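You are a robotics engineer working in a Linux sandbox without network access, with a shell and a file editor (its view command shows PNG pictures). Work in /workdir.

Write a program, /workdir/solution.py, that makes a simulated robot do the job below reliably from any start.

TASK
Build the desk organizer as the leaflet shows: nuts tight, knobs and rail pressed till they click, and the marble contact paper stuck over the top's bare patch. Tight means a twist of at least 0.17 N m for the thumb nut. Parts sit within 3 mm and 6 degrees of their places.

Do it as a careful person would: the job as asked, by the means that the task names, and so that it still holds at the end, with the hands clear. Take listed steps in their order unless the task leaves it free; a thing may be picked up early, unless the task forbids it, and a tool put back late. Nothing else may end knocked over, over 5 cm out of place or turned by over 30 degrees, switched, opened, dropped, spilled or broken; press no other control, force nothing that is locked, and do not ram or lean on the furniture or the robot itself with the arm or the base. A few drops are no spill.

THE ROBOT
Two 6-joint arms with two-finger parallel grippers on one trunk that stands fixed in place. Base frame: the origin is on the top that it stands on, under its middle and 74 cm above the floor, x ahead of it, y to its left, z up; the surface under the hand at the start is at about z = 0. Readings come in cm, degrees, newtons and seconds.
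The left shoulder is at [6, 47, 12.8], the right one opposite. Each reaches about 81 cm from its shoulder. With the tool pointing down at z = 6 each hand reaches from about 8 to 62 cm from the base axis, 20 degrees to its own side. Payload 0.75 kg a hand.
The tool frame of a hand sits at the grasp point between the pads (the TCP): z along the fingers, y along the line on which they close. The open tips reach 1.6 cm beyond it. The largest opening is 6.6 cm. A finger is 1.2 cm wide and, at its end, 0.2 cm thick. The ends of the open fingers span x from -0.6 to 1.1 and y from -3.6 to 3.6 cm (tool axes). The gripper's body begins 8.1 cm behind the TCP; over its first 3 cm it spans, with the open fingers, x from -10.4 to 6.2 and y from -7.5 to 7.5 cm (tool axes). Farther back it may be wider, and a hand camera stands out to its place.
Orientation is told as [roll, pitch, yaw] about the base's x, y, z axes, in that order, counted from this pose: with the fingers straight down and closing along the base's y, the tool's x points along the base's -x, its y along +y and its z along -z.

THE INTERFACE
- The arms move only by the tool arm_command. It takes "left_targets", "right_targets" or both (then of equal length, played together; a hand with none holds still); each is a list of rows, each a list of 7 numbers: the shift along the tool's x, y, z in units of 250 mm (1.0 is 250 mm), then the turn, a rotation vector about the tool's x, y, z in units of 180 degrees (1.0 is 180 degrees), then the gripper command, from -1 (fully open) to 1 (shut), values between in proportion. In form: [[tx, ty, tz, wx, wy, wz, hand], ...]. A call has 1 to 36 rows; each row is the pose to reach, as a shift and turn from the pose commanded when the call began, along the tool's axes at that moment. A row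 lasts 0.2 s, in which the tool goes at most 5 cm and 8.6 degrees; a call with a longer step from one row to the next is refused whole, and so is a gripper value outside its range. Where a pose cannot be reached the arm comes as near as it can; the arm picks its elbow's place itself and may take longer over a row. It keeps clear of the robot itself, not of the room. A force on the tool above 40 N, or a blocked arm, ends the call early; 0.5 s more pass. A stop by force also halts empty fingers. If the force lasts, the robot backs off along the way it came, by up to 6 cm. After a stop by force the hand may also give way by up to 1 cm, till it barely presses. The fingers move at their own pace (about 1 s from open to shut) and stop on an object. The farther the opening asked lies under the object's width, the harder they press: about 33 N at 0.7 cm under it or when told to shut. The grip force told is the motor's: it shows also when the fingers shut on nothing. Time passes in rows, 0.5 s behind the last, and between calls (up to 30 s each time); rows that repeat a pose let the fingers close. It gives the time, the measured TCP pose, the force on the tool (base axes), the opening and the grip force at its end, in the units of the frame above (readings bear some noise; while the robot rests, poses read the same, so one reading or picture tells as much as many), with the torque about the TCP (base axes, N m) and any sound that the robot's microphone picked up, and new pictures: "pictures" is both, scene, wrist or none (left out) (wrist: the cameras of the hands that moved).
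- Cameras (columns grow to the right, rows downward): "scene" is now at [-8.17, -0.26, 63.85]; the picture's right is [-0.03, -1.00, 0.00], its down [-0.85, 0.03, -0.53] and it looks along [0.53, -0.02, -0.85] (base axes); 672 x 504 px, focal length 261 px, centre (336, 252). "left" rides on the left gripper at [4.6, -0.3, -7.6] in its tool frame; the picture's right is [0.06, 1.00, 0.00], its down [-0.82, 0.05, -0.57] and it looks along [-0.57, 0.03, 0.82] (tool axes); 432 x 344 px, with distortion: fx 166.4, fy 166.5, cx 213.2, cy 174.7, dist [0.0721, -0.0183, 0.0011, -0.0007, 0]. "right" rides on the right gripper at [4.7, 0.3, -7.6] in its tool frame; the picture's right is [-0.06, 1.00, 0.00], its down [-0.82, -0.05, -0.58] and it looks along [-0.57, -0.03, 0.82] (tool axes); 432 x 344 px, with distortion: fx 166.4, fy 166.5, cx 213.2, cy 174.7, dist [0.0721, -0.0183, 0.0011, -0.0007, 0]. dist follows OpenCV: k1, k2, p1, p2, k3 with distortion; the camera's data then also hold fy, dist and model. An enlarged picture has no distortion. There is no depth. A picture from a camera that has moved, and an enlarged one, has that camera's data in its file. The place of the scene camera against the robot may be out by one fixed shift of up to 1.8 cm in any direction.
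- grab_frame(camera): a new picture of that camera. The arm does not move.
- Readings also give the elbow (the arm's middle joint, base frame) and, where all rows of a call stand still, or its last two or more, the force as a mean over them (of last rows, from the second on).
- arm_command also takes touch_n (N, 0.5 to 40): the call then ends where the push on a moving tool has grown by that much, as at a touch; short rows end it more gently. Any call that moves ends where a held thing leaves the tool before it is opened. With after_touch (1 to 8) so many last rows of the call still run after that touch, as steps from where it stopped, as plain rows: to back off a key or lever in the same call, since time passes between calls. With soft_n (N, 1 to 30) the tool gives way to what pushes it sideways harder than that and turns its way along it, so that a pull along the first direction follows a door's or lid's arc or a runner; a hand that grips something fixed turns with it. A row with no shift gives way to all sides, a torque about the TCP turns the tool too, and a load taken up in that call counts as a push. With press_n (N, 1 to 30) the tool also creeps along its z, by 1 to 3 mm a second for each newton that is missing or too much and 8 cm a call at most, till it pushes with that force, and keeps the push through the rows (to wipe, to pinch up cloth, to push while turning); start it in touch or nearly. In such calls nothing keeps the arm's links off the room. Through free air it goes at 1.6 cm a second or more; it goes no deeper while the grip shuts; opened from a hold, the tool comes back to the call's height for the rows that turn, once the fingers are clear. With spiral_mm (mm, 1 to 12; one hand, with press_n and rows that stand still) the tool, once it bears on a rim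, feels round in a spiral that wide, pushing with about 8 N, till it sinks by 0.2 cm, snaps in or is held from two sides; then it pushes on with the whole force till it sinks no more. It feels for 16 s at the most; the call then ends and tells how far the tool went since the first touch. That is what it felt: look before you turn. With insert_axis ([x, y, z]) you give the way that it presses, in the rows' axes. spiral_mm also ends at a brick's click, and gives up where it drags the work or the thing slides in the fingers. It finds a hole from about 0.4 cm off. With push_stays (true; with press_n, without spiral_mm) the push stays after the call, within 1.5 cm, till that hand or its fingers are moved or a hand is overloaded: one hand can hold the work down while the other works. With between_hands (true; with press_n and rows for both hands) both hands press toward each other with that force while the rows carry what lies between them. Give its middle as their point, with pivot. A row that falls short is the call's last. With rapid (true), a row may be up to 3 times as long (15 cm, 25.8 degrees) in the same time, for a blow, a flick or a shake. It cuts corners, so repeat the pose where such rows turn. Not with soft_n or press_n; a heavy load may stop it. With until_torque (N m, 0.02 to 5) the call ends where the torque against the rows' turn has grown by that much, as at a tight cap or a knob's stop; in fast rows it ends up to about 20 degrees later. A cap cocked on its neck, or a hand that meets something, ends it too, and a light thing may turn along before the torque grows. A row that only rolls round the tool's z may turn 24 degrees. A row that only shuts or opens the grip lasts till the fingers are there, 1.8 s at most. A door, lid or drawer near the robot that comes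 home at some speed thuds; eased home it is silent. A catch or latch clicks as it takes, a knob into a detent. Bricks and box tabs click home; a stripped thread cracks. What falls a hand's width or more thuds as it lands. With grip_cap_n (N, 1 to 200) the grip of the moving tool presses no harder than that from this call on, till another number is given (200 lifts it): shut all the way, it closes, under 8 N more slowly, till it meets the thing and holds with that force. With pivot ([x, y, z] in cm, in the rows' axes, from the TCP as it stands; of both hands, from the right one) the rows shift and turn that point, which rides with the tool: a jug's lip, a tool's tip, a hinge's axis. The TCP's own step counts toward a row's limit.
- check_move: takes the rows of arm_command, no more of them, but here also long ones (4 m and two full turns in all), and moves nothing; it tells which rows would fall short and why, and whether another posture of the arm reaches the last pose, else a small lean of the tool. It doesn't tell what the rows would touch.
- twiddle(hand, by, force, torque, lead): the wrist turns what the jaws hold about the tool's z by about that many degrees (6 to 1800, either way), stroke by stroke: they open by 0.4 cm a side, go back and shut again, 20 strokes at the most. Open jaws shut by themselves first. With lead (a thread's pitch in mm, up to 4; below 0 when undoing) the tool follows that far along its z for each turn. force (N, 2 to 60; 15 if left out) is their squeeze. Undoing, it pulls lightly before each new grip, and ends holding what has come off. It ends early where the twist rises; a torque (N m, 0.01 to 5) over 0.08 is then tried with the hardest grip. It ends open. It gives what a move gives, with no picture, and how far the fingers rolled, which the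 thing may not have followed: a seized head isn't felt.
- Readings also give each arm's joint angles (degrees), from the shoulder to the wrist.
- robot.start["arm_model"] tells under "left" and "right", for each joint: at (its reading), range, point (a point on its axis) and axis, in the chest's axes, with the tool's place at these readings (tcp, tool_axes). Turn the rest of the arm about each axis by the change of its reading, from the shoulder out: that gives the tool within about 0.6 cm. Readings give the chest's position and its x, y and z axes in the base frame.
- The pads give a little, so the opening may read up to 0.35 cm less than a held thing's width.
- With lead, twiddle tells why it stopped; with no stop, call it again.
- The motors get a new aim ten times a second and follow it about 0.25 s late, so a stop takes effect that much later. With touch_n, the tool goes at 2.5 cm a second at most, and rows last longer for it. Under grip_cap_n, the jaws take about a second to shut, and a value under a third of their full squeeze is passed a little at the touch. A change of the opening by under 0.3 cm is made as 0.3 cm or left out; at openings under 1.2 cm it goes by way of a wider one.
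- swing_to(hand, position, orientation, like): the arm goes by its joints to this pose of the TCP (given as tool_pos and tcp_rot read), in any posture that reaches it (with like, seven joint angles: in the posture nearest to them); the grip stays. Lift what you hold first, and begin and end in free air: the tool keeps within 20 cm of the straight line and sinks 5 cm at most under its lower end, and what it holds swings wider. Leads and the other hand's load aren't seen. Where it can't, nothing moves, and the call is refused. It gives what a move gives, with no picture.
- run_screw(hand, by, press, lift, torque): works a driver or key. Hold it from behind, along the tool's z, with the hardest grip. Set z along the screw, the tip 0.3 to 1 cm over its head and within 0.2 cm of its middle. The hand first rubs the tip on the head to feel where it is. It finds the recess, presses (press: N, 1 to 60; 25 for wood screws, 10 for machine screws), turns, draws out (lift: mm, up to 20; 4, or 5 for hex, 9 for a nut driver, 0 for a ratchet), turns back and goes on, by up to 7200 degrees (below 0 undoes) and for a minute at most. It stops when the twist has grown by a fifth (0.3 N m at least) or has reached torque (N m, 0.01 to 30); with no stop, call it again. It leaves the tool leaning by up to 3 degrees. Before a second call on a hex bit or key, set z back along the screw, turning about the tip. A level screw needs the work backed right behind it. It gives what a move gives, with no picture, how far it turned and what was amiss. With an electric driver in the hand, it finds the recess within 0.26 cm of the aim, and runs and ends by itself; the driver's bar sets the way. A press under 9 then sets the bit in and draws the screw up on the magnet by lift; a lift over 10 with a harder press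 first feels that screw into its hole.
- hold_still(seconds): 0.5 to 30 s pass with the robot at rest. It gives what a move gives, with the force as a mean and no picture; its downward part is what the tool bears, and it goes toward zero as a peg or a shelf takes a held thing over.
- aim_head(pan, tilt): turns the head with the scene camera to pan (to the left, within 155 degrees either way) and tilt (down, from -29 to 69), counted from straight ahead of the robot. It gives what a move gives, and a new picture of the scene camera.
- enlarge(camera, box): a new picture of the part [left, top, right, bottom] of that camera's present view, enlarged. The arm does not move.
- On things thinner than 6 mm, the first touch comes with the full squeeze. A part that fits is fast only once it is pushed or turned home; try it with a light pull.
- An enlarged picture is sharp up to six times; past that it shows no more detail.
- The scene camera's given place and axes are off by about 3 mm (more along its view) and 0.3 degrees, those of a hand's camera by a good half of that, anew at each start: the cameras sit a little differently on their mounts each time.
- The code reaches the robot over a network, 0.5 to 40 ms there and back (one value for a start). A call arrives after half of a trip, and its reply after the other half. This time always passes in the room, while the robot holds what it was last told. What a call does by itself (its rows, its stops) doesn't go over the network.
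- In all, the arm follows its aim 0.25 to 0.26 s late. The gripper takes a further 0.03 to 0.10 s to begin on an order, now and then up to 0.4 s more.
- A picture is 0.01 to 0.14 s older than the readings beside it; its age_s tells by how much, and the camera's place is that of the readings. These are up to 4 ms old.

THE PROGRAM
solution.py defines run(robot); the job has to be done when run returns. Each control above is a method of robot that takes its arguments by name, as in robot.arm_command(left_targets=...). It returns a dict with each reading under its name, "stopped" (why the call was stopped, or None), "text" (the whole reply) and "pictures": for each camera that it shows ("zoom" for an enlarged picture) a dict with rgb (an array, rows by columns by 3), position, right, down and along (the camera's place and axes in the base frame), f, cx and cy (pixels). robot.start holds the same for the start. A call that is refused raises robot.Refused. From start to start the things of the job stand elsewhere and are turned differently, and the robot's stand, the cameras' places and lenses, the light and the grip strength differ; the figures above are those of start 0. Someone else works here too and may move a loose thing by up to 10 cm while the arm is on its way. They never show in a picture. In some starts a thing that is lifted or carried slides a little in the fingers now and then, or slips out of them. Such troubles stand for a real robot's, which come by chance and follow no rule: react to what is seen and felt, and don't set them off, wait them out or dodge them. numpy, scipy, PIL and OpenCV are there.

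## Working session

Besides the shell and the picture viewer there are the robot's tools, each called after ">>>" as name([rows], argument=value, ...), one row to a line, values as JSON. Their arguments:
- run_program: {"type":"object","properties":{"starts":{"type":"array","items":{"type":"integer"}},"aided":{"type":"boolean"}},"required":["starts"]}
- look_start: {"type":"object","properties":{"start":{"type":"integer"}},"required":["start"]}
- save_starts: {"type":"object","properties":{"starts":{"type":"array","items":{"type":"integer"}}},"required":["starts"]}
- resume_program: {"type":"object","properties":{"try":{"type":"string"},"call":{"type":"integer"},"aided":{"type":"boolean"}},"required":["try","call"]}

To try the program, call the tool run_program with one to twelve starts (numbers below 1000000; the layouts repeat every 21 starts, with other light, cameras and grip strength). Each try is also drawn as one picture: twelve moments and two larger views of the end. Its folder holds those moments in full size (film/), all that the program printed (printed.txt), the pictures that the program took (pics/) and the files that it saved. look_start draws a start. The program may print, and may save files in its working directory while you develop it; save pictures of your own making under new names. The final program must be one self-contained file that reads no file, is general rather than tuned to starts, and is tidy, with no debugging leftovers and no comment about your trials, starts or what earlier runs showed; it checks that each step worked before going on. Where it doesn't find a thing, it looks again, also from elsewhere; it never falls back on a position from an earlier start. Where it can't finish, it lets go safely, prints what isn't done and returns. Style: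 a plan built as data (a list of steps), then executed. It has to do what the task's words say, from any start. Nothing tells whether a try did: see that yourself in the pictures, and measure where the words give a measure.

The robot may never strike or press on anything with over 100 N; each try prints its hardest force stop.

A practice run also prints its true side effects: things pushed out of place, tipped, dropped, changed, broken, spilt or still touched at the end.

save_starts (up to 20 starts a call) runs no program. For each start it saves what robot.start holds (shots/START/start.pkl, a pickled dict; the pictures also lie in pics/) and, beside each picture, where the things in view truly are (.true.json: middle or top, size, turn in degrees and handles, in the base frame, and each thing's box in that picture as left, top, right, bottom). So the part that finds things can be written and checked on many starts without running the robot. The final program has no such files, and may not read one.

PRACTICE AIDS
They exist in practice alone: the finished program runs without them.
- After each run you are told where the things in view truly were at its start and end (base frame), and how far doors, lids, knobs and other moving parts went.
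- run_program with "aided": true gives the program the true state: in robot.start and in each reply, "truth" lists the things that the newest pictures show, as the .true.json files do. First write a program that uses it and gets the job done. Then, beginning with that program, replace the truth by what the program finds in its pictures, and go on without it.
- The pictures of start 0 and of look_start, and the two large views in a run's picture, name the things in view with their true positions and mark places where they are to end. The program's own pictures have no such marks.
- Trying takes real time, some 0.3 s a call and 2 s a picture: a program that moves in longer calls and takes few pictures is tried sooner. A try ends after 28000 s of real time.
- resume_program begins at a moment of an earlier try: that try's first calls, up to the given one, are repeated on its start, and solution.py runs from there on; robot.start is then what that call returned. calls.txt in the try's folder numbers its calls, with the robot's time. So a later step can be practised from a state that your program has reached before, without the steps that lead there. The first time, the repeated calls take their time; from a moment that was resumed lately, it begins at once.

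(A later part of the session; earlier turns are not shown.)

```bash
cd /workdir; cat src/h_steps.py
```

```text
from g_skills import *


# ----------------------------------------------------------------------------
# The steps of the leaflet.
# ----------------------------------------------------------------------------

TIGHT = 0.17
ROLL_FRICTION = 0.13


def best_base_pose(desk):
    """Where the base had best stand so that the arms can bring every part to it."""
    model = copy.copy(desk)
    model.base, roof = Part("base", desk.base.pose), Part("top", np.eye(4), TOP_SEAT)
    model.parts = furniture = desk.of_kind("rack", "stand", "block")
    places, halves = zip(*model.blocks(), *desk.fixtures)
    jobs = [(step, part, all_stops(model, part, Site([part.pose]), desk.arms, 9.0))
            for step in PLAN if step.skill in (fit_wall, fit_top, lay_paper, fit_rail) for part in desk.of_kind(step.kind)[:1]]

    def guess(T):
        room = distances(desk.base.corners(T), places, halves).min()
        return norm([(T[0, 3] - 30) / 5, (T[1, 3] - 1) / 8]) + 2 * ramp(room, 2.5, 0) ** 2 + 30 * (room < 0.7)

    def trial(T):
        model.parts = [*furniture, model.base, roof]
        model.set_base(T)
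        knobs = [all_stops(model, Part("knob", np.eye(4)), seat_site("knob", T @ step.seat), desk.arms, 0.0)
                 for step in PLAN if step.skill is fit_knob]
        costs = [stops[0].cost if stops else 25 for stops in knobs]
        for step, part, takes in jobs:
            model.parts = [*furniture, model.base] + [roof] * (step.kind not in PANELS)
            costs.append(min(direct_leg(model, part, takes, seat_site(step.kind, T @ step.seat))[0], 9 if step.kind == "rail" else 25))
        note('trial', T[:2, 3], yaw_of(T), np.array(costs))
        return sum(costs) + (0 if T is desk.base.pose else 4 + guess(T) / 2 + abs(yaw_of(T) + 90) / 20)

    options = [(trial(desk.base.pose) + 20 * (abs(wrap(yaw_of(desk.base.pose) + 70)) > 45), desk.base.pose)]
    for yaw in (-90, -75, -60, -45) if options[0][0] > 16 else ():
        T = min((flat_pose(x, y, yaw) for x in range(18, 35) for y in range(-12, 9)), key=guess)
        options.append((trial(T), T))
    return min(options, key=lambda option: option[0])[1]


def set_out_base(desk, kind, _seat):
    target = best_base_pose(desk)
    if target is not desk.base.pose:
        set_down(desk, *fetch(desk, kind, seat_site(kind, target)))
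    for arm in desk.arms:
        retire(desk, arm)
    if not desk.measure([desk.look(desk.base.corners(), border=2)], {desk.base: 1.5}):
        raise Trouble("the base is not where it was put")


def fit_wall(desk, kind, seat):
    """Dips one corner into the slot, draws it against the slot's side and then its end, and lowers the other corner."""
    job = Fitting(desk, kind, desk.base, seat)
    arm, half = job.arm, SHAPES[kind].boxes[0][1]
    signs = np.array([-1 if apply(job.stop.hold.tool, PAD)[0] > 0.5 else 1, np.sign(job.stop.spin[1, 1]), 1])
    corner = half * signs * [1, 1, -1]

    def tipped(x, y, z, lean, dip):
        return (pose(signs * [x, y, z + SLOT_DEPTH]) @ turn_about(corner, EY, signs[0] * dip)
                @ turn_about(corner, EX, -signs[1] * lean))

    dip, inset = 4, -0.3 if kind == "upright" else -0.2
    arm.move(job.tool(tipped(-0.45, inset, 1.5, WALL_LEAN, dip)), rest=1)
    job.watch(job.part.corners(shift(z=0.8)), job.place[:3, 1])
    for beyond in (0.3, 0.45, 0.2, 0.35):
        slide = beyond + (0.2 if kind == "upright" else 0.6)
        for doubt, height in ((1.3, 0.5), (0.3, 0.2)):
            job.look(doubt)
            job.line_up(tipped(-0.45, inset, height, WALL_LEAN, dip), 0.08, point=corner)
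        way = [(-0.45, inset, -0.3, WALL_LEAN, dip)] + [(-0.45, beyond, -0.5, WALL_LEAN, dip)] * 2 + [(-0.45, 0.15, -0.6, 1, dip)]
        way += [(slide, 0, -0.5, 0, dip), (slide, 0, -0.6, 0, 2), (0.6 * slide, 0, -0.8, 0, 0), (0.1, 0, -0.95, 0, 0)]
        way += [(0.1, 0, -0.7, -0.8 * (kind == "back"), 0)]
        for point in way:
            arm.move(job.tool(tipped(*point)), speed=2)
            note('    way', point, (job.offset(corner) - SLOT_DEPTH * EZ) * signs)
        job.look(0.6)
        note('  down', job.offset(corner) * signs, job.offset(corner * [-1, 1, 1]) * signs)
        if max(job.offset(corner * [k, 1, 1])[2] for k in (-1, 1)) < 0.3:
            return job.let_go()
        TRUTH(desk, kind)
        arm.move(lifted(arm.tool, 1.5), job.tool(tipped(-0.45, inset, 1.0, WALL_LEAN, dip)), rest=1, speed=4)
    raise Trouble(f"the {kind} does not go into its slot")


def dab(desk, top, spots, depth=0.4):
    """Presses the shut fingertips on these spots of the top, one after the other."""
    middle = np.append(np.mean(spots, axis=0), 0.4)
    moves = [pose(top.pose[:3, :3] @ (np.append(spot, 0.4) - middle)) for spot in spots]
    stop = reach_for(desk, top, touches(middle, -EZ, (0, 12, 24)), [lifted(move, 1) for move in moves[::3]])
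    desk.measure([desk.look(top.corners(), eye) for eye in (stop.arm, None)], {desk.base: 0.6} | ({top: 0.5} if top.seat[2, 3] > ROOF - 0.2 else {}))
    stop.arm.move(*(lifted(move @ top.pose @ stop.hold.tool, height) for move in moves
                    for height in (0.6, 0.6, -depth, -depth, 0.6)), stop.arm.exit, speed=9, rest=1)
    return [desk.look(top.corners(), eye) for eye in (stop.arm, None)]


def fit_top(desk, kind, seat):
    """Threads the top onto the studs, front edge down, and lets it slide off the fingers."""
    job = Fitting(desk, kind, desk.base, seat)
    job.arm.move(job.tool(shift(z=3.0) @ turn(EX, 8)), rest=1)
    job.watch(job.part.corners(shift(z=1.1)), EZ)
    job.eyes = [job.helper, None] if job.helper in job.eyes else [None]
    for doubt in (1.3, 0.3):
        job.look(doubt)
        job.line_up(shift(z=2.1) @ turn(EX, 8), 0.05, 0.3)
    job.arm.move(job.tool(shift(z=1.45) @ turn(EX, 8)), job.tool(shift(z=1.15) @ turn(EX, 10)), speed=2)
    job.let_go(shift(z=0.4))


def seat_top(desk, kind, seat):
    top = desk.seated(kind, seat)
    TRUTH(desk, kind)
    views = dab(desk, top, [(0, 2), (-5, 0), (5, 0)], 0.5 + (top.seat - seat)[2, 3])
    desk.put(top, desk.base.pose @ seat)
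    if not desk.measure(views, {desk.base: 0.4, top: 0.4}):
        raise Trouble("the top does not lie on the studs")
    check_seat(desk, top, desk.base.pose @ seat)


def true_back(desk, kind, seat):
    """The back panel leans in its slot till the nuts clamp it: a fingertip stands it upright."""
    back = desk.seated(kind, seat)
    desk.put(back, desk.base.pose @ seat)
    outward = desk.base.pose[:3, 1]
    stop = reach_for(desk, back, [hold for x in (-5, 0, 5) for hold in touches([x, 0.2, 0.7], -EY, (45, 55, 65))], [pose(2 * outward)], lead=pose(outward))
    arm = stop.arm
    arm.move(pose(1.5 * outward) @ stop.tool, rest=1)
    desk.measure([desk.look(desk.base.corners(), eye) for eye in (arm, None)], {desk.base: 0.6})
    SNAP(desk, back.corners(), [arm], 'back')
    T = pose(-0.08 * outward) @ back.pose @ stop.hold.tool
    arm.move(pose(0.3 * outward) @ T, speed=2)
    arm.settle(T, TIP, tolerance(outward, 0.3, 0.04, 2), 3)
    arm.move(pose(1.5 * outward) @ T, arm.exit, speed=5)


def regrip(arm, middle, angle):
    """Takes hold of a nut anew, with the wrist rolled to this angle."""
    if arm.width < 2.1:
        raise Trouble("the fingers came off the nut")
    arm.grip(NUT_HOLD.opening)
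    arm.roll(angle - arm.rolled)
    arm.settle(frame(middle, -EZ, arm.tool[:3, 1]), np.zeros(3), tolerance(EZ, 0.1, 0.15, 1.5), 3)
    if arm.grip(0.0) < 2.1:
        raise Trouble("the fingers missed the nut")


def wind(arm, strokes):
    """Turns the nut between the fingers clockwise, in short bites once it resists. Tells whether it came up tight."""
    middle, free, bites = arm.tool[:3, 3].copy(), [ROLL_FRICTION] * 5, []
    for _ in range(strokes):
        regrip(arm, middle, 90 * (len(bites) % 2) - 160)
        middle[2] = max(middle[2] - 0.07, ROOF + NUT_HOLD.tool[2, 3] - 0.1)
        if bites:
            middle[:2] = arm.tool[:2, 3]
        while arm.rolled < 125:
            torque = arm.roll(39.5)[arm.name + "_torque"][2]
            if torque > np.median(free) + 0.7 * TIGHT:
                bites.append(torque - np.median(free))
                note('  bite', arm.name, arm.rolled, np.median(free), bites[-1], arm.width, arm.tool[:3, 3] - middle, arm.heard)
                break
            free = [*free, torque][:13]
        if np.greater(bites, 1.15 * TIGHT).sum() >= 6:
            return True
    return False


def start_nut(desk, kind, seat):
    """Sets a nut on its stud and runs it most of the way down; one nut tightened alone would lever the top up."""
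    job = Fitting(desk, kind, desk.base, seat)
    job.hover(STUD_TOP - ROOF + 0.2, border=5)
    job.feel_in(STUD_TOP - ROOF, 0.3)
    job.release(shift(z=0.2))
    wind(job.arm, 4)
    job.let_go(shift(z=0.2))
    job.look(0.4, 5)
    check_seat(desk, job.part, job.place, 0.45)


def tighten_nuts(desk, kind, _seat):
    """Each hand takes a nut. While one turns, the other holds the organizer, with its long side turned away."""
    nuts, angles = sorted(desk.of_kind(kind), key=lambda nut: -nut.pose[1, 3]), {}
    for arm in desk.arms:
        retire(desk, arm)
    for arm, nut, other in zip(desk.arms, nuts, nuts[::-1]):
        desk.put(nut, pose(nut.pose[:3, 3]))
        reach_for(desk, nut, [NUT_HOLD], arms=[arm])
        desk.measure([desk.look(nut.corners(), eye, 5) for eye in (arm, None)], {desk.base: 0.5, nut: 0.5})
        x, y, _ = apply(inv(arm.tool), other.pose[:3, 3])
        arm.hold, angles[arm] = NUT_HOLD, np.clip(wrap(arm.rolled + np.degrees(np.arctan2(y, x))), -155, 155)
        arm.roll(angles[arm] - arm.rolled)
        T = frame(apply(nut.pose, NUT_HOLD.tool[:3, 3]), -EZ, arm.tool[:3, 1])
        arm.exit = lifted(T, 3)
        arm.move(T, speed=4)
        arm.settle(T, np.zeros(3), tolerance(EZ, 0.06, 0.1, 1.0))
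        arm.grip(0.0)
    for arm in desk.arms:
        middle = np.append(arm.tool[:2, 3], ROOF + NUT_HOLD.tool[2, 3])
        if not wind(arm, 25):
            raise Trouble("a nut does not come up tight")
        regrip(arm, middle, angles[arm])
    for arm, nut in zip(desk.arms, nuts):
        nut.seat[2, 3] = ROOF
        let_go(arm)


def lay_paper(desk, kind, seat):
    """Lets the sheet hang, sets its far edge down beyond the patch, and lays it over that edge like a page."""
    job = Fitting(desk, kind, desk.of_kind("top")[0], inv(TOP_SEAT) @ seat)
    arm = job.arm
    arm.move(job.tool(page(85, 1.5)), rest=2)
    job.watch(job.part.corners(page(85, 0.5)), job.place[:3, 1])
    job.eyes = [job.helper, None] if job.helper in job.eyes else [None]
    for doubt in (1.2, 0.4):
        job.look(doubt)
        job.line_up(page(85, 0.5), 0.05, 0.3, PAPER_EDGE)
    flat = job.place @ arm.hold.tool
    bend = twist_of(inv(job.tool()) @ flat)
    for angles in ((85, 75), (60, 45), (30, 20, 12, 8)):
        arm.move(*(job.tool(page(angle)) @ twist(bend * ramp(angle, 45, 8) * (1 - 8 / PAPER_PITCH)) for angle in angles), speed=4)
        SNAP(desk, job.focus, [arm, job.helper], 'lay')
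        TRUTH(desk, kind)
    job.release()
    arm.exit = None
    arm.opening = 0.7
    arm.move(lifted(arm.tool, 0.3), rest=3)
    arm.move(pose(-3.5 * unit(arm.tool[:3, 2] * [1, 1, 0])) @ arm.tool, speed=4)
    job.focus = job.part.corners()
    job.look(0.6)


def smooth_paper(desk, kind, seat):
    """Dabs the sheet down all over, from the middle outwards."""
    paper, top = desk.of_kind(kind)[0], desk.of_kind("top")[0]
    spots = [(x, PATCH_Y + y) for x in (0, 1.7, 3.4, 5.1, 6.8, -1.7, -3.4, -5.1, -6.8) for y in (3, 1, -1, -3)]
    desk.measure(dab(desk, top, spots), {desk.base: 0.4, paper: 0.6})
    check_seat(desk, paper, top.pose @ inv(TOP_SEAT) @ seat)


def fit_rail(desk, kind, seat):
    job = Fitting(desk, kind, desk.of_kind("top")[0], inv(TOP_SEAT) @ seat)
    job.hover(PEG + 0.2, angle=0.25)
    job.feel_in(PEG, 0.22, wiggle=0.6)
    press(job.arm, PAD, -EZ, (8, 14, 20))
    job.arm.settle(job.arm.tool, PAD, np.eye(6))
    job.look()
    job.let_go(inv(job.place) @ job.part.pose)


def fit_drawer(desk, kind, seat):
    """Steers one back corner into the bay, then the other, and slides the drawer in as far as the fingers allow."""
    job = Fitting(desk, kind, desk.base, seat)
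    arm, corner = job.arm, np.array([3.5, 0, -4.85])
    arm.move(job.tool(shift(0, 0.5, 11.2)), rest=1)
    job.watch(job.part.corners(shift(z=8)), EZ)
    job.look(0.8)

    def steered(x, z, yaw):
        return shift(x, 0.3, z) @ turn_about(corner, EY, yaw)

    job.line_up(steered(-0.2, 10.1, 5), 0.06, point=corner)
    job.look()
    way = [(-0.2, 9.3, 5)] * 2 + [(0.15, 9.3, 5)] * 2 + [(0.15, 8.3, 4), (0.05, 7.3, 0)]
    end = (inv(job.place) @ job.stop.place)[2, 3]
    arm.move(*(job.tool(steered(*point)) for point in way), speed=2.5)
    job.look(0.4)
    if job.offset()[2] > 8.2:
        raise Trouble("the drawer caught on its bay")
    arm.move(job.tool(shift(0, 0.15, end)), speed=4)
    job.let_go(shift(z=job.offset()[2]))


def shut_drawer(desk, kind, seat):
    """Pushes with the fingertips: upright while the drawer is far out, then slanting to get under the top's edge."""
    drawer, outward = desk.seated(kind, seat), -desk.base.pose[:3, 1]
    for height, leans, stages in ((1.2, (70, 85), (2.0,)), (-1.3, (40, 50, 60), (0.5, 0.0, -0.15, -0.4))):
        out = gap(drawer.seat, seat)[0]
        if out < stages[-1] + 1 and len(stages) == 1:
            continue
        way = [pose((max(stages[-1], 0) - out) * outward), pose(outward)]
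        stop = reach_for(desk, drawer, touches([0, height, 4.85], -EZ, leans), way, lead=pose(outward))
        arm = stop.arm
        arm.move(pose(outward) @ stop.tool)
        for short in stages:
            desk.measure([desk.look(drawer.corners(), eye, 6) for eye in (arm, None)], {desk.base: 0.5, drawer: 0.7})
            note('  drawer out', twist_of(inv(seat) @ drawer.seat))
            if (inv(seat) @ drawer.seat)[2, 3] < 0.15:
                break
            T = desk.base.pose @ seat @ shift(z=short) @ stop.hold.tool
            arm.move(T, T, pose(outward) @ T, speed=3)
            desk.put(drawer, desk.base.pose @ seat @ shift(z=max(short, 0) + 0.1))
        arm.move(arm.tool @ shift(z=-3))
    check_seat(desk, drawer, desk.base.pose @ seat, 0.5)


def fit_knob(desk, kind, seat):
    """Presses a knob into a drawer while the other hand holds the organizer down."""
    drawer, top = desk.seated("drawer", seat), desk.of_kind("top")[0]
    job = Fitting(desk, kind, drawer, shift(z=4.85 - PEG))
    job.hover(PEG + 0.25, angle=1.0)
    stop = reach_for(desk, top, touches([seat[0, 3] - MIDDLE, 0.5, 0.4], -EZ, (0, 15, 30)), arms=[job.helper])
    job.helper.move(lifted(stop.tool, -0.1), speed=3)
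    job.helper.push(TIP, -22 * EZ)
    job.eyes = [job.arm, None, job.helper]
    job.look()
    job.line_up(shift(z=PEG + 0.2), 0.035, 1.0)
    job.feel_in(PEG, 0.2)
    snapped = press(job.arm, job.part.grasp[:3, 3], -job.place[:3, 2], (5, 8, 11, 14, 17))
    job.arm.push(job.part.grasp[:3, 3], 0 * EZ)
    job.look()
    if not snapped:
        raise Trouble("the knob did not click")
    job.let_go()
    job.helper.move(job.helper.exit)


def fit_cup(desk, kind, seat):
    job = Fitting(desk, kind, desk.base, seat)
    job.hover(DECK - seat[2, 3] + 0.2)
    job.feel_in(DECK - seat[2, 3], 0.25)
    job.let_go()
    job.look()
    check_seat(desk, job.part, job.place)


# ----------------------------------------------------------------------------
# The plan, and its execution.
# ----------------------------------------------------------------------------

@dataclass
class Step:
    name: str
    skill: object
    kind: str
    seat: np.ndarray = None


def build_plan():
    sides = (("left", -1), ("right", 1))
    back, paper, rail = shift(MIDDLE, 4.9, 3.8), shift(MIDDLE, PATCH_Y, ROOF), shift(MIDDLE, RAIL_Y, ROOF - PEG)
    bays = [(side, shift(MIDDLE + 4 * k, -0.2, DECK + 2.35) @ turn(EX, 90)) for side, k in sides]
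    return [
        Step("set out the base", set_out_base, "base"),
        *(Step(f"fit the {side} upright", fit_wall, "upright", flat_pose(MIDDLE + 8 * k, -0.4, -90 if k < 0 else 90, 3.8))
          for side, k in (("left", -1), ("middle", 0), ("right", 1))),
        Step("fit the back panel", fit_wall, "back", back),
        Step("lay the top on", fit_top, "top", TOP_SEAT),
        Step("press the top down", seat_top, "top", TOP_SEAT),
        *(Step(f"start the {side} nut", start_nut, "nut", shift(MIDDLE + k * STUD_X, 0, ROOF)) for side, k in sides),
        Step("tighten the nuts", tighten_nuts, "nut"),
        Step("lay the paper over the patch", lay_paper, "paper", paper),
        Step("press the paper down", smooth_paper, "paper", paper),
        Step("press the rail in", fit_rail, "rail", rail),
        *(Step(f"{verb} the {side} drawer in", skill, "drawer", bay)
          for side, bay in bays for verb, skill in (("slide", fit_drawer), ("push", shut_drawer))),
        *(Step(f"press the {side} knob in", fit_knob, "knob", bay @ shift(z=4.85 - PEG)) for side, bay in bays),
        Step("set the tall cup in", fit_cup, "tall cup", shift(12.5, 2.9, 1.0)),
        Step("set the short cup in", fit_cup, "short cup", shift(12.5, -2.9, 1.0)),
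    ]


PLAN = build_plan()


def withdraw(desk):
    """Takes both hands out of the work, with whatever they still hold."""
    for arm in desk.arms:
        if arm.held and arm.width < arm.hold.width - 0.35:
            arm.held = None
        if not arm.held and arm.width > 0.2:
            arm.grip(min(arm.width + 1.2, OPEN))
        if arm.exit is not None:
            with contextlib.suppress(Trouble):
                arm.move(arm.exit, speed=4)
    for arm in sorted(desk.arms, key=lambda arm: -arm.tool[2, 3]) * 2:
        with contextlib.suppress(Trouble):
            retire(desk, arm)


def SNAP(*_):
    pass


TRUTH = SNAP
```

```bash
cd /workdir; cat dev/boot.py dev/devrun.py dev/fake.py dev/ed.py notes.sh; cat dev/why.py
```

```text
import sys,pickle,os,time,traceback
sys.path.insert(0,'/workdir/dev')
from util import *
import e_shop
START=int(os.getcwd().split('start')[-1].split('_')[0]) if 'start' in os.getcwd() else -1
KIND={'organizer base':'base','short upright':'upright','back panel':'back','top panel':'top','little drawer':'drawer','tall cup':'tall cup','short cup':'short cup','marble contact paper':'paper','thumb nut':'nut','drawer knob':'knob','brass rail':'rail'}
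class Proxy:
    def __init__(s,robot,n=0):
        s.r=robot;s.start=robot.start;s.Refused=robot.Refused;s.n=n;s.truth=robot.start.get('truth');s.f=open('log.txt','a');s.t=0
    def __getattr__(s,name):
        def call(**k):
            brief={a:(len(b) if 'targets' in a else np.round(b,1).tolist() if isinstance(b,list) else b) for a,b in k.items()}
            try: r=getattr(s.r,name)(**k)
            except s.Refused as e:
                s.f.write(f'   REFUSED {name} {brief} {e}\n');s.f.flush();raise
            s.n+=1;s.last=r;s.t=r.get('time_s',s.t)
            if r.get('truth'): s.truth=r['truth']
            extra=[l for l in r['text'].splitlines() if not l.startswith(('left_','right_','chest','head pan','time_s')) and 'pics/' not in l] if name!='enlarge' else ''
            s.f.write(f"{s.n} t{s.t} {name} {brief} {r['stopped'] or ''} {' | '.join(extra)[:400]}\n");s.f.flush()
            return r
        return call
def from_truth(desk,truth):
    for t in truth:
        k=KIND.get(t['name'])
        if not k: continue
        x,y,z=t['centre'];yaw=t['yaw'];foot=t['foot_top_z'][0]
        P=flat_pose(x,y,yaw,z if k in('upright','back','top','paper') else 4.85 if k=='drawer' else foot)
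        if k=='rail' and t['tilt']>45: P=flat_pose(x,y,yaw)@STANCES['rail'][0]
        if k=='top': desk.parts.append(Part('rack',flat_pose(x,y,yaw)));P=P@turn(EX,90)
        if k=='paper': desk.parts.append(Part('stand',P@shift(0,1.7,-6)))
        desk.parts.append(Part(k,P))
        if k=='base': desk.base=desk.parts[-1]
def save(desk,name):
    r=desk.robot
    for o in (desk,*desk.arms): o.robot=None
    pickle.dump((r.n,desk),open(name+'.pkl','wb'))
    for o in (desk,*desk.arms): o.robot=r
    print('saved',name,'call',r.n,'t',r.t)
def load(robot,fn):
    n,desk=pickle.load(open(fn,'rb'));r=Proxy(robot,n)
    desk.left.partner,desk.right.partner=desk.right,desk.left
    if not hasattr(desk,'greys'): desk.greys={'scene':[],'left':[],'right':[]}
    for a in desk.arms:
        if a.hold is not None:
            for hs in HOLDS.values():
                for h in hs:
                    if np.allclose(h.tool,a.hold.tool) and h.width==a.hold.width: a.hold=h
    for o in (desk,*desk.arms): o.robot=r
    return desk
def boot(robot,cached=True):
    robot=Proxy(robot);desk=Desk(robot)
    for a in desk.arms: a.swing(Arm.REST)
    desk.scene=robot.aim_head(pan=0,tilt=55)['pictures']['scene']
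    if not os.path.exists(f'/workdir/cache/tiles{START}.pkl'):
        tiles=[desk.look(np.array([[x+a,y+b,z] for a in (0,dx) for b in (0,dy) for z in (0,5)])) for x,dx,ys,dy in ((-5,38,(-50,-22,6),32),(28,42,(-62,-28,6),42)) for y in ys]
        for o in (desk,*desk.arms): o.robot=None
        pickle.dump((desk,tiles,robot.truth),open(f'/workdir/cache/tiles{START}.pkl','wb'))
        for o in (desk,*desk.arms): o.robot=robot
    from_truth(desk,robot.truth)
    fn=f'/workdir/cache/cal{START}.pkl'
    if cached and os.path.exists(fn):
        desk.left.errors,desk.right.errors,desk.scene_errors=pickle.load(open(fn,'rb'))
        for a in desk.arms: a.tool=a.tool_at(a.q)
    else:
        keep=[p.pose.copy() for p in desk.parts]
        desk.calibrate()
        print('base',desk.base.pose[:2,3],yaw_of(desk.base.pose),'true',keep[0][:2,3],yaw_of(keep[0]))
        for p,k in zip(desk.parts[1:],keep[1:]): p.pose=k
        pickle.dump((desk.left.errors,desk.right.errors,desk.scene_errors),open(fn,'wb'))
    return desk
def truth(desk,*kinds,rel=True):
    tr=desk.robot.grab_frame(camera='scene')['truth']
    B=[t for t in tr if t['name']=='organizer base'];B=flat_pose(*B[0]['centre'][:2],B[0]['yaw']) if B and rel else np.eye(4)
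    for t in tr:
        if KIND.get(t['name']) in kinds: print('  TRUE',KIND[t['name']],np.round(apply(inv(B),t['centre']),2),'yaw',round(wrap(t['yaw']-yaw_of(B))),'tilt',t['tilt'],t['foot_top_z'])
COUNT=[0]
def show(ss,x):
    os.makedirs('fits',exist_ok=True)
    vs=[]
    for s in ss:
        if not any(s.view is v for v in vs): vs.append(s.view)
    for v in vs:
        COUNT[0]+=1;cv2.imwrite(f'fits/{COUNT[0]:03d}.jpg',label(draw([s for s in ss if s.view is v],x,1.5 if v.size[0]<500 else 1),str(COUNT[0])))
e_shop.SHOW=show
def record(desk,views,doubts):
    os.makedirs('rec',exist_ok=True);r=desk.robot
    for o in (desk,*desk.arms): o.robot=None
    keep=desk.scene,desk.lenses;desk.scene=desk.lenses=None
    for v in views: v._log=None
    pickle.dump((desk,views,doubts),open(f'rec/{COUNT[0]+1:03d}.pkl','wb'))
    desk.scene,desk.lenses=keep
    for o in (desk,*desk.arms): o.robot=r
    note('  [fit %d call %d]'%(COUNT[0]+1,r.n))
e_shop.RECORD=record
import builtins
def quiet(*words):
    with open('notes.txt','a') as f: print(*(np.round(w,2) if isinstance(w,(np.ndarray,float)) else w for w in words),file=f)
if START>=0:
    for m in list(sys.modules.values()):
        if getattr(m,'note',None) is e_shop.note and m is not e_shop: m.note=quiet
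    e_shop.note=note=quiet
def snap(desk,pts,eyes,name,border=2):
    os.makedirs('snap',exist_ok=True)
    for e in eyes:
        v=desk.look(pts,e,border);COUNT[0]+=1
        cv2.imwrite(f'snap/{COUNT[0]:03d}_{name}.png',v.rgb[...,::-1]);pickle.dump(v,open(f'snap/{COUNT[0]:03d}_{name}.pkl','wb'))
def show_truth(desk,*kinds,rel=True):
    import io,contextlib
    b=io.StringIO()
    with contextlib.redirect_stdout(b): truth(desk,*kinds,rel=rel)
    note(b.getvalue().rstrip())
from boot import *
import h_steps,g_skills
h_steps.SNAP=snap;h_steps.TRUTH=show_truth
BLOCK={0:(235,99,0),1:(245,89,0),2:(240,120,0),3:(245,124,0),4:(255,132,0),5:(255,98,0),6:(244,69,0),7:(224,112,8),8:(224,132,4),9:(224,152,2),10:(228,128,-30),11:(225,90,0),12:(245,102,-14),13:(194,156,0),14:(212,94,8),15:(235,124,3),16:(238,97,0),17:(231,123,0),18:(251,65,0),19:(234,104,0)}
def dev_run(robot,resume=None,first=0,last=99,skip=(),stop=True):
    if resume: desk=load(robot,resume)
    else:
        s0=robot.start['pictures']['scene']
        desk=boot(robot)
        v=View(s0,camera_pose(s0));u=BLOCK[START%21];p=v.on_level(np.array([u[0]+90,u[1]+110.]),1.8)
        desk.parts.append(Part('block',flat_pose(p[0],p[1],-90+u[2])))
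        b=desk.parts[-1];desk.measure([desk.look(b.corners(),border=3)],{b:2.5})
    desk.fixtures.append((shift(87,0,58),[20,100,50]))
    for k,step in enumerate(h_steps.PLAN):
        if k<first or k>last or k in skip: continue
        import io,contextlib
        with contextlib.redirect_stdout(io.StringIO()): save(desk,f's{k}')
        e_shop.note(f'#### {k} {step.name} call {desk.robot.n} t {desk.robot.t}')
        for attempt in range(2):
            try:
                step.skill(desk,step.kind,step.seat);ok=True;break
            except Exception as e:
                ok=False
                print(k,step.name,'FAILED',repr(e)[:150],'call',desk.robot.n);e_shop.note(traceback.format_exc(limit=-3))
                snap(desk,desk.base.corners(),[None],f'fail{k}',6)
                show_truth(desk,step.kind)
                if stop: return
                if attempt==0 and stop is None: withdraw(desk);break
                withdraw(desk)
        show_truth(desk,step.kind,rel=step.kind!='base')
    save(desk,'end')
# kinematic stand-in for the robot: checks planning on the saved layouts
import sys;sys.path.insert(0,'/workdir/dev')
from boot import *
import h_steps,g_skills,f_plan
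class Fake:
    class Refused(Exception): pass
    def __init__(s,n):
        s.start=pickle.load(open(f'/workdir/shots/{n}/start.pkl','rb'));s.t=0;s.state=dict(s.start)
    def set(s,arm,aim,near):
        s.aims[arm.name]=aim;q=arm.kin.nearest(aim,near)
        if q is None: print('UNREACHABLE aim');q=near
        q=q+arm.sag(q);T=arm.kin.forward(q);h=arm.name
        s.state.update({h+'_tool_pos':T[:3,3],h+'_tcp_rot':Rotation.from_matrix((T@TOOL_DOWN)[:3,:3]).as_euler('xyz',degrees=True),h+'_joint angles':np.insert(q,2,0),'text':'heard: snap','stopped':None})
    def arm_command(s,left_targets=None,right_targets=None,**k):
        arm=s.desk.left if left_targets else s.desk.right;rows=left_targets or right_targets;s.t+=.5+.2*len(rows)
        s.set(arm,s.aims[arm.name]@twist(np.array(rows[-1][:6])*[25,25,25,180,180,180]),arm.goal)
        s.state[arm.name+'_grip_width']=max(arm.opening,s.w.get(arm.name,0) if arm.held or s.picking else 2.4 if any(f.name in('regrip','tighten_nuts','wind') for f in traceback.extract_stack()) else 0)
        s.state[arm.name+'_torque']=[0,0,.5 if any(f.name=='tighten_nuts' for f in traceback.extract_stack()) else .1]
        return s.state
    def swing_to(s,hand,position,orientation,like):
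        s.set(getattr(s.desk,hand),pose(position,Rotation.from_euler('xyz',orientation,degrees=True).as_matrix())@TOOL_DOWN,np.array(like)[Kinematics.JOINTS]);return s.state
Arm.BAND=Arm.BAND*0
Desk.look=lambda *a,**k:None
Desk.measure=lambda s,v,d:True
real=g_skills.pick
def fpick(desk,part,stop):
    r=desk.robot;r.picking=True;r.w[stop.arm.name]=stop.hold.width-.1
    try: real(desk,part,stop)
    finally: r.picking=False
g_skills.pick=fpick
def layout(n):
    T={}
    for c in ['scene','left','right']:
        for t in json.load(open(f'/workdir/shots/{n}/pics/000_{c}.true.json'))['things']:
            if not any(u['name']==t['name'] and norm(np.subtract(u['centre'],t['centre']))<.5 for u in T.values()): T[len(T)]=t
    T=list(T.values())
    if n==4: T.append(dict(name='drawer knob',centre=[55,-33,1.3],yaw=0,tilt=0,foot_top_z=[0,2]))
    if n==7: T.append(dict(name='thumb nut',centre=[45,-25,1.1],yaw=0,tilt=0,foot_top_z=[0,2]))
    return T
BLOCK={0:(235,99,0),1:(245,89,0),2:(240,120,0),3:(245,124,0),4:(255,132,0),5:(255,98,0),6:(244,69,0),7:(224,112,8),8:(224,132,4),9:(224,152,2),10:(228,128,-30),11:(225,90,0),12:(245,102,-14),13:(194,156,0),14:(212,94,8),15:(235,124,3),16:(238,97,0),17:(231,123,0),18:(251,65,0),19:(234,104,0)}
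def make(n):
    r=Fake(n);desk=r.desk=Desk(r);r.aims={};r.w={};r.picking=False
    for a in desk.arms: a.swing(Arm.REST)
    from_truth(desk,layout(n))
    v=View(desk.scene,desk.scene_pose());u=BLOCK[n];p=v.on_level(np.array([u[0]+90,u[1]+110.]),1.8)
    desk.parts.append(Part('block',flat_pose(p[0],p[1],-90+u[2])))
    return desk
if __name__=='__main__':
    LAST=[];ras=f_plan.all_stops
    def fas(*a): LAST.append(a);return ras(*a)
    for m in (f_plan,g_skills,h_steps): m.all_stops=fas
    verbose='-v' in sys.argv
    for n in [int(a) for a in sys.argv[1:] if a.isdigit()]:
        log=[]
        def nt(*w):
            if verbose and not w[0].startswith(' '): print(*(np.round(x,1) if isinstance(x,(np.ndarray,float)) else x for x in w))
            if w[0]=='leg': log.append(f"{w[1][:4]}{'' if w[2] else '*'}{w[3][0].upper()}{w[4]:.0f}")
            if w[0]=='trial': log.append(f'<{w[1][0]:.0f},{w[1][1]:.0f},{w[2]:.0f}:{w[3].sum():.0f}>')
            if w[0]=='park': log.append('PARK:'+w[1])
            if w[0]=='reach': log.append(f"({w[2][0].upper()}{w[3]:.0f})")
        for m in (e_shop,g_skills,h_steps,f_plan): m.note=nt
        desk=make(n);t0=time.process_time()
        for step in build_plan():
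            t=time.process_time()
            try: step.skill(desk,step.kind,step.seat)
            except Exception as e:
                log.append(f'\n   !!{step.name}: {e!r}\n')
                if verbose or not isinstance(e,(Trouble,ValueError)): traceback.print_exc(limit=-4)
                if '-w' in sys.argv:
                    import why
                    print(step.name,e,'base',desk.base.pose[:2,3],[(p.kind,p.pose[:3,3].round(),round(yaw_of(p.pose))) for p in desk.loose(*SMALL) if p.kind==step.kind or p.kind in str(e)])
                    for a in LAST[-2:]: print(a[1].kind,a[2].places[0][:3,3]);why.why(*a[:4],short=True)
                    break
                for a in desk.arms: a.held=None;a.swing(Arm.REST)
                if step.seat is not None and desk.loose(step.kind):
                    desk.loose(step.kind)[0].seat=step.seat;desk.set_base(desk.base.pose)
            if time.process_time()-t>6: log.append(f'[{time.process_time()-t:.0f}s]')
        print(n,' '.join(l for l in log if not (l[-1] in '0123' and not l[-2].isdigit()) and not (l[0]=='(' and l[-2] in '0123')),f'sim {desk.robot.t:.0f} cpu {time.process_time()-t0:.0f}',flush=True)
def sub(fn,a,b):
    fn='/workdir/'+(fn if '/' in fn or '.' in fn else 'src/'+fn+'.py')
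    s=open(fn).read(); assert s.count(a)==1,(fn,a,s.count(a)); open(fn,'w').write(s.replace(a,b))
def between(fn,a,b,new):
    fn='/workdir/'+(fn if '/' in fn or '.' in fn else 'src/'+fn+'.py')
    s=open(fn).read(); assert s.count(a)==1,(fn,a,s.count(a)); i=s.index(a); j=s.index(b,i+1) if b else len(s); open(fn,'w').write(s[:i]+new+s[j:])
# notes.sh FROM TO RUN...
a=$1;b=$2;shift;shift
for d in "$@"; do echo == $d; awk -v a=$a -v b=$b 'BEGIN{k=a} /^####/{k=$2} k>=a&&k<=b' runs/$d/notes.txt | grep -vE '^cal|^errors|\[fit|^(left|right)_|^chest|^head|  measure|^ *~|^ *\^|^$|Traceback|devrun|step.skill|raise Tr' | sed 's/  */ /g;s/\[ /[/g;s/ \]/]/g;s/\b0\./\./g' | cut -c1-170; done
from fake import *
import collections
def why(desk,part,site,arms=None,short=False):
    for arm in arms or desk.arms:
        out=[]
        for i,hold in enumerate(site.holds or HOLDS[part.kind]):
            r='.'
            for place in site.places:
              for spin in ALIKE[part.kind]:
                T=place@spin@hold.tool
                for q in arm.postures(T):
                    bad=[(o.kind[:3] if o else 'FIX') for o,v in desk.clearances(arm,[q],hold.opening,None,[part],False).items() if v<.1]
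                    r='+'.join(bad) or 'path'
            s=best_stop(desk,arm,part,hold,site,20)
            out.append(f'{s.cost:.0f}' if s else r)
        if set(out)!={'.'}: print('  ',arm.name[0],dict(collections.Counter(out)) if short else ' '.join(out))
def S(P,offs=(np.eye(4),),way=UP,holds=None): return Site([P@o for o in offs],[P@m@inv(P) for m in way],holds)
if __name__=='__main__':
  edge=np.array([0,3.7,0]);raised=lambda a,h:shift(z=h)@turn_about(edge,EX,-a)
  for n in map(int,sys.argv[2:]):
    desk=make(n);B=desk.base.pose;k=sys.argv[1];p=desk.of_kind(k)[0];print(n,p.pose[:2,3],round(yaw_of(p.pose)),B[:2,3])
    desk.parts=[q for q in desk.parts if q.kind not in('upright','back')]
    if k!='top': desk.put(desk.of_kind('top')[0],B@shift(MIDDLE,0,7))
    why(desk,p,Site([p.pose]))
    why(desk,p,{'paper':S(B@shift(MIDDLE,-1,7.4),[shift(z=1.8)],[raised(25,1),raised(55,3)]),'top':S(B@shift(MIDDLE,0,7),[shift(z=1.2)@turn(EX,11)]),'rail':S(B@shift(MIDDLE,4.6,6.7))}[k],{'paper':[desk.right],'top':[desk.left]}.get(k))
```

View /workdir/start0/pics/000_scene.png

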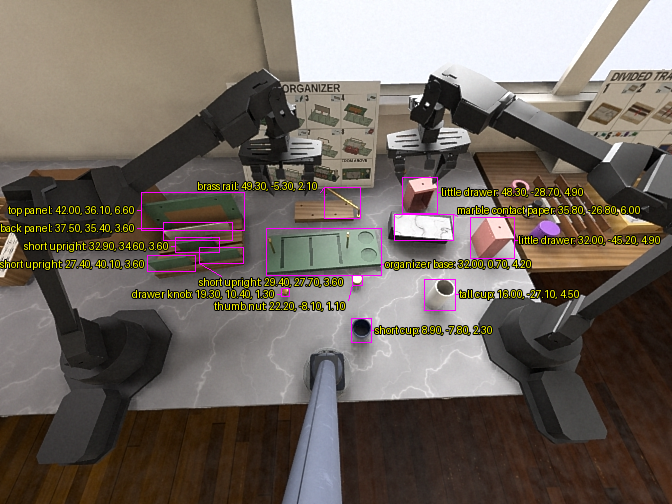

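```bash
cd /workdir; ls; ls runs/031_start0 runs/031_start0/snap; ls *.png; cat runs/031_start0/printed.txt | cut -c1-220; cat dev/util.py; cat mont.py
```

```text
cache
dev
m.png
m1.png
m2.png
mont.py
notes.sh
pics
runs
shots
solution.py
src
start0
survey.py
runs/031_start0:
calls.txt
end.pkl
film
film.png
fits
log.txt
notes.txt
pics
printed.txt
rec
snap
solution.py

runs/031_start0/snap:
003_30_3.pkl
003_30_3.png
004_20_1.pkl
004_20_1.png
005_20_0.pkl
005_20_0.png
006_20_2.pkl
006_20_2.png
007_20_0.pkl
007_20_0.png
008_12_0.pkl
008_12_0.png
009_open.pkl
009_open.png
010_away.pkl
010_away.png
011_away.pkl
011_away.png
m.png
m1.png
m2.png
[ 0.     0.94  -0.342] [-4.  -2.8  0. ] 0
grip 493 [([35.9, -26.8, 6.1], -98, 1, [6.0, 6.2]), ([37.6, -27.1, 3.0], -98, 1, [0.0, 6.1])] 0.35 
up1.5 495 [([36.2, -27.1, 6.7], -96, 7, [6.1, 7.3]), ([37.6, -27.2, 3.3], -96, 7, [0.0, 6.7])] 0.2 
up2.5 497 [([36.2, -27.2, 7.2], -96, 7, [6.1, 8.4]), ([37.6, -27.2, 3.3], -96, 7, [0.0, 6.7])] 0.2 
up3.5 499 [([37.7, -23.1, 12.8], -62, 68, [7.2, 18.3]), ([37.0, -27.0, 3.0], -96, 0, [0.0, 6.0])] 0.0 
up4.5 501 [([35.4, -26.6, 8.4], -106, 29, [6.0, 10.8]), ([37.0, -27.0, 3.0], -96, 0, [0.0, 6.0])] 0.0 
up6 503 [([35.1, -26.3, 9.2], -109, 35, [6.0, 12.3]), ([37.0, -27.0, 3.0], -96, 0, [0.0, 6.0])] 0.0 
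30_3 509 [([-0.1, -1.1, 10.7], -14, 39, [7.4, 14.1])] 0.0 
20_1 512 [([0.2, -0.7, 9.3], -5, 24, [7.4, 11.1])] 0.0 
20_0 515 [([0.3, -0.6, 8.8], -1, 20, [7.4, 10.1])] 0.0 
20_2 518 [([0.2, -0.8, 9.4], -6, 25, [7.4, 11.5])] 0.0 
20_0 521 [([0.2, -0.6, 8.8], -1, 20, [7.4, 10.1])] 0.0 
12_0 524 [([0.2, -0.7, 8.2], 0, 12, [7.4, 9.1])] 0.0 
open 527 [([0.3, -0.8, 7.9], -1, 6, [7.4, 8.4])] 1.2 
away 530 [([0.2, -2.4, 7.9], -1, 6, [7.4, 8.3])] 1.2 
away 533 [([0.3, -2.5, 7.6], 0, 3, [7.4, 7.8])] 1.2 
saved end call 535 t 611.6
import sys,pickle,json,glob,os;sys.path.insert(0,'/workdir/src')
from h_steps import *
np.set_printoptions(precision=3,suppress=True,linewidth=200)
def tool(r,h): return pose(r[h+'_tool_pos'],Rotation.from_euler('xyz',r[h+'_tcp_rot'],degrees=True).as_matrix())@TOOL_DOWN
def draw(ss,x,sc=1,im=None,gain=1):
    v=ss[0].view
    if im is None: im=cv2.resize(np.clip(v.rgb[...,::-1]*float(gain),0,255).astype(np.uint8),None,fx=sc,fy=sc,interpolation=cv2.INTER_CUBIC).copy()
    for s in ss:
        if not s.count: continue
        uv=(v.pixels(apply(s.relative(x),s.points))+.5)*sc-.5
        for p,t in zip(uv,s.trust): cv2.circle(im,tuple(int(round(a*16)) for a in p),12,(255,255,0) if t>.4 else (0,0,255),-1,cv2.LINE_AA,4)
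    return im
def mont(ims,cols,W=None,fn='/workdir/m.png'):
    W=W or 1344//cols; H=int(W*.78)
    out=np.zeros((H*((len(ims)+cols-1)//cols),W*cols,3),np.uint8)
    for k,i in enumerate(ims):
        s=min(H/i.shape[0],W/i.shape[1]); i=cv2.resize(i,None,fx=s,fy=s,interpolation=cv2.INTER_AREA if s<1 else cv2.INTER_CUBIC)[:H,:W]
        out[k//cols*H:k//cols*H+i.shape[0],k%cols*W:k%cols*W+i.shape[1]]=i
    cv2.imwrite(fn,out)
def label(im,t):
    im=np.ascontiguousarray(im);s=im.shape[1]/600
    cv2.putText(im,t,(4,int(22*s)),0,0.7*s,(0,0,0),4);cv2.putText(im,t,(4,int(22*s)),0,0.7*s,(0,255,255),2 if s>.8 else 1);return im
import sys,cv2,numpy as np
# mont.py cols scale files...
cols=int(sys.argv[1]);sc=float(sys.argv[2]);fs=sys.argv[3:]
ims=[cv2.imread(f) for f in fs]
H=max(i.shape[0] for i in ims);W=max(i.shape[1] for i in ims)
out=np.zeros((H*((len(ims)+cols-1)//cols),W*cols,3),np.uint8)
for k,(i,f) in enumerate(zip(ims,fs)):
    s=min(H/i.shape[0],W/i.shape[1]); i=cv2.resize(i,None,fx=s,fy=s,interpolation=cv2.INTER_CUBIC)[:H,:W].copy()
    cv2.putText(i,f.split('/')[-1][:-4],(4,int(14/sc)),0,0.45/sc,(0,255,255),max(1,int(1/sc)))
    out[k//cols*H:k//cols*H+i.shape[0],k%cols*W:k%cols*W+i.shape[1]]=i
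cv2.imwrite('/workdir/m.png',cv2.resize(out,None,fx=sc,fy=sc,interpolation=cv2.INTER_AREA))
```

```bash
cd /workdir; python3 mont.py 3 0.9 runs/031_start0/snap/00[3589]*.png runs/031_start0/snap/01*.png
```

```text
(no output)
```

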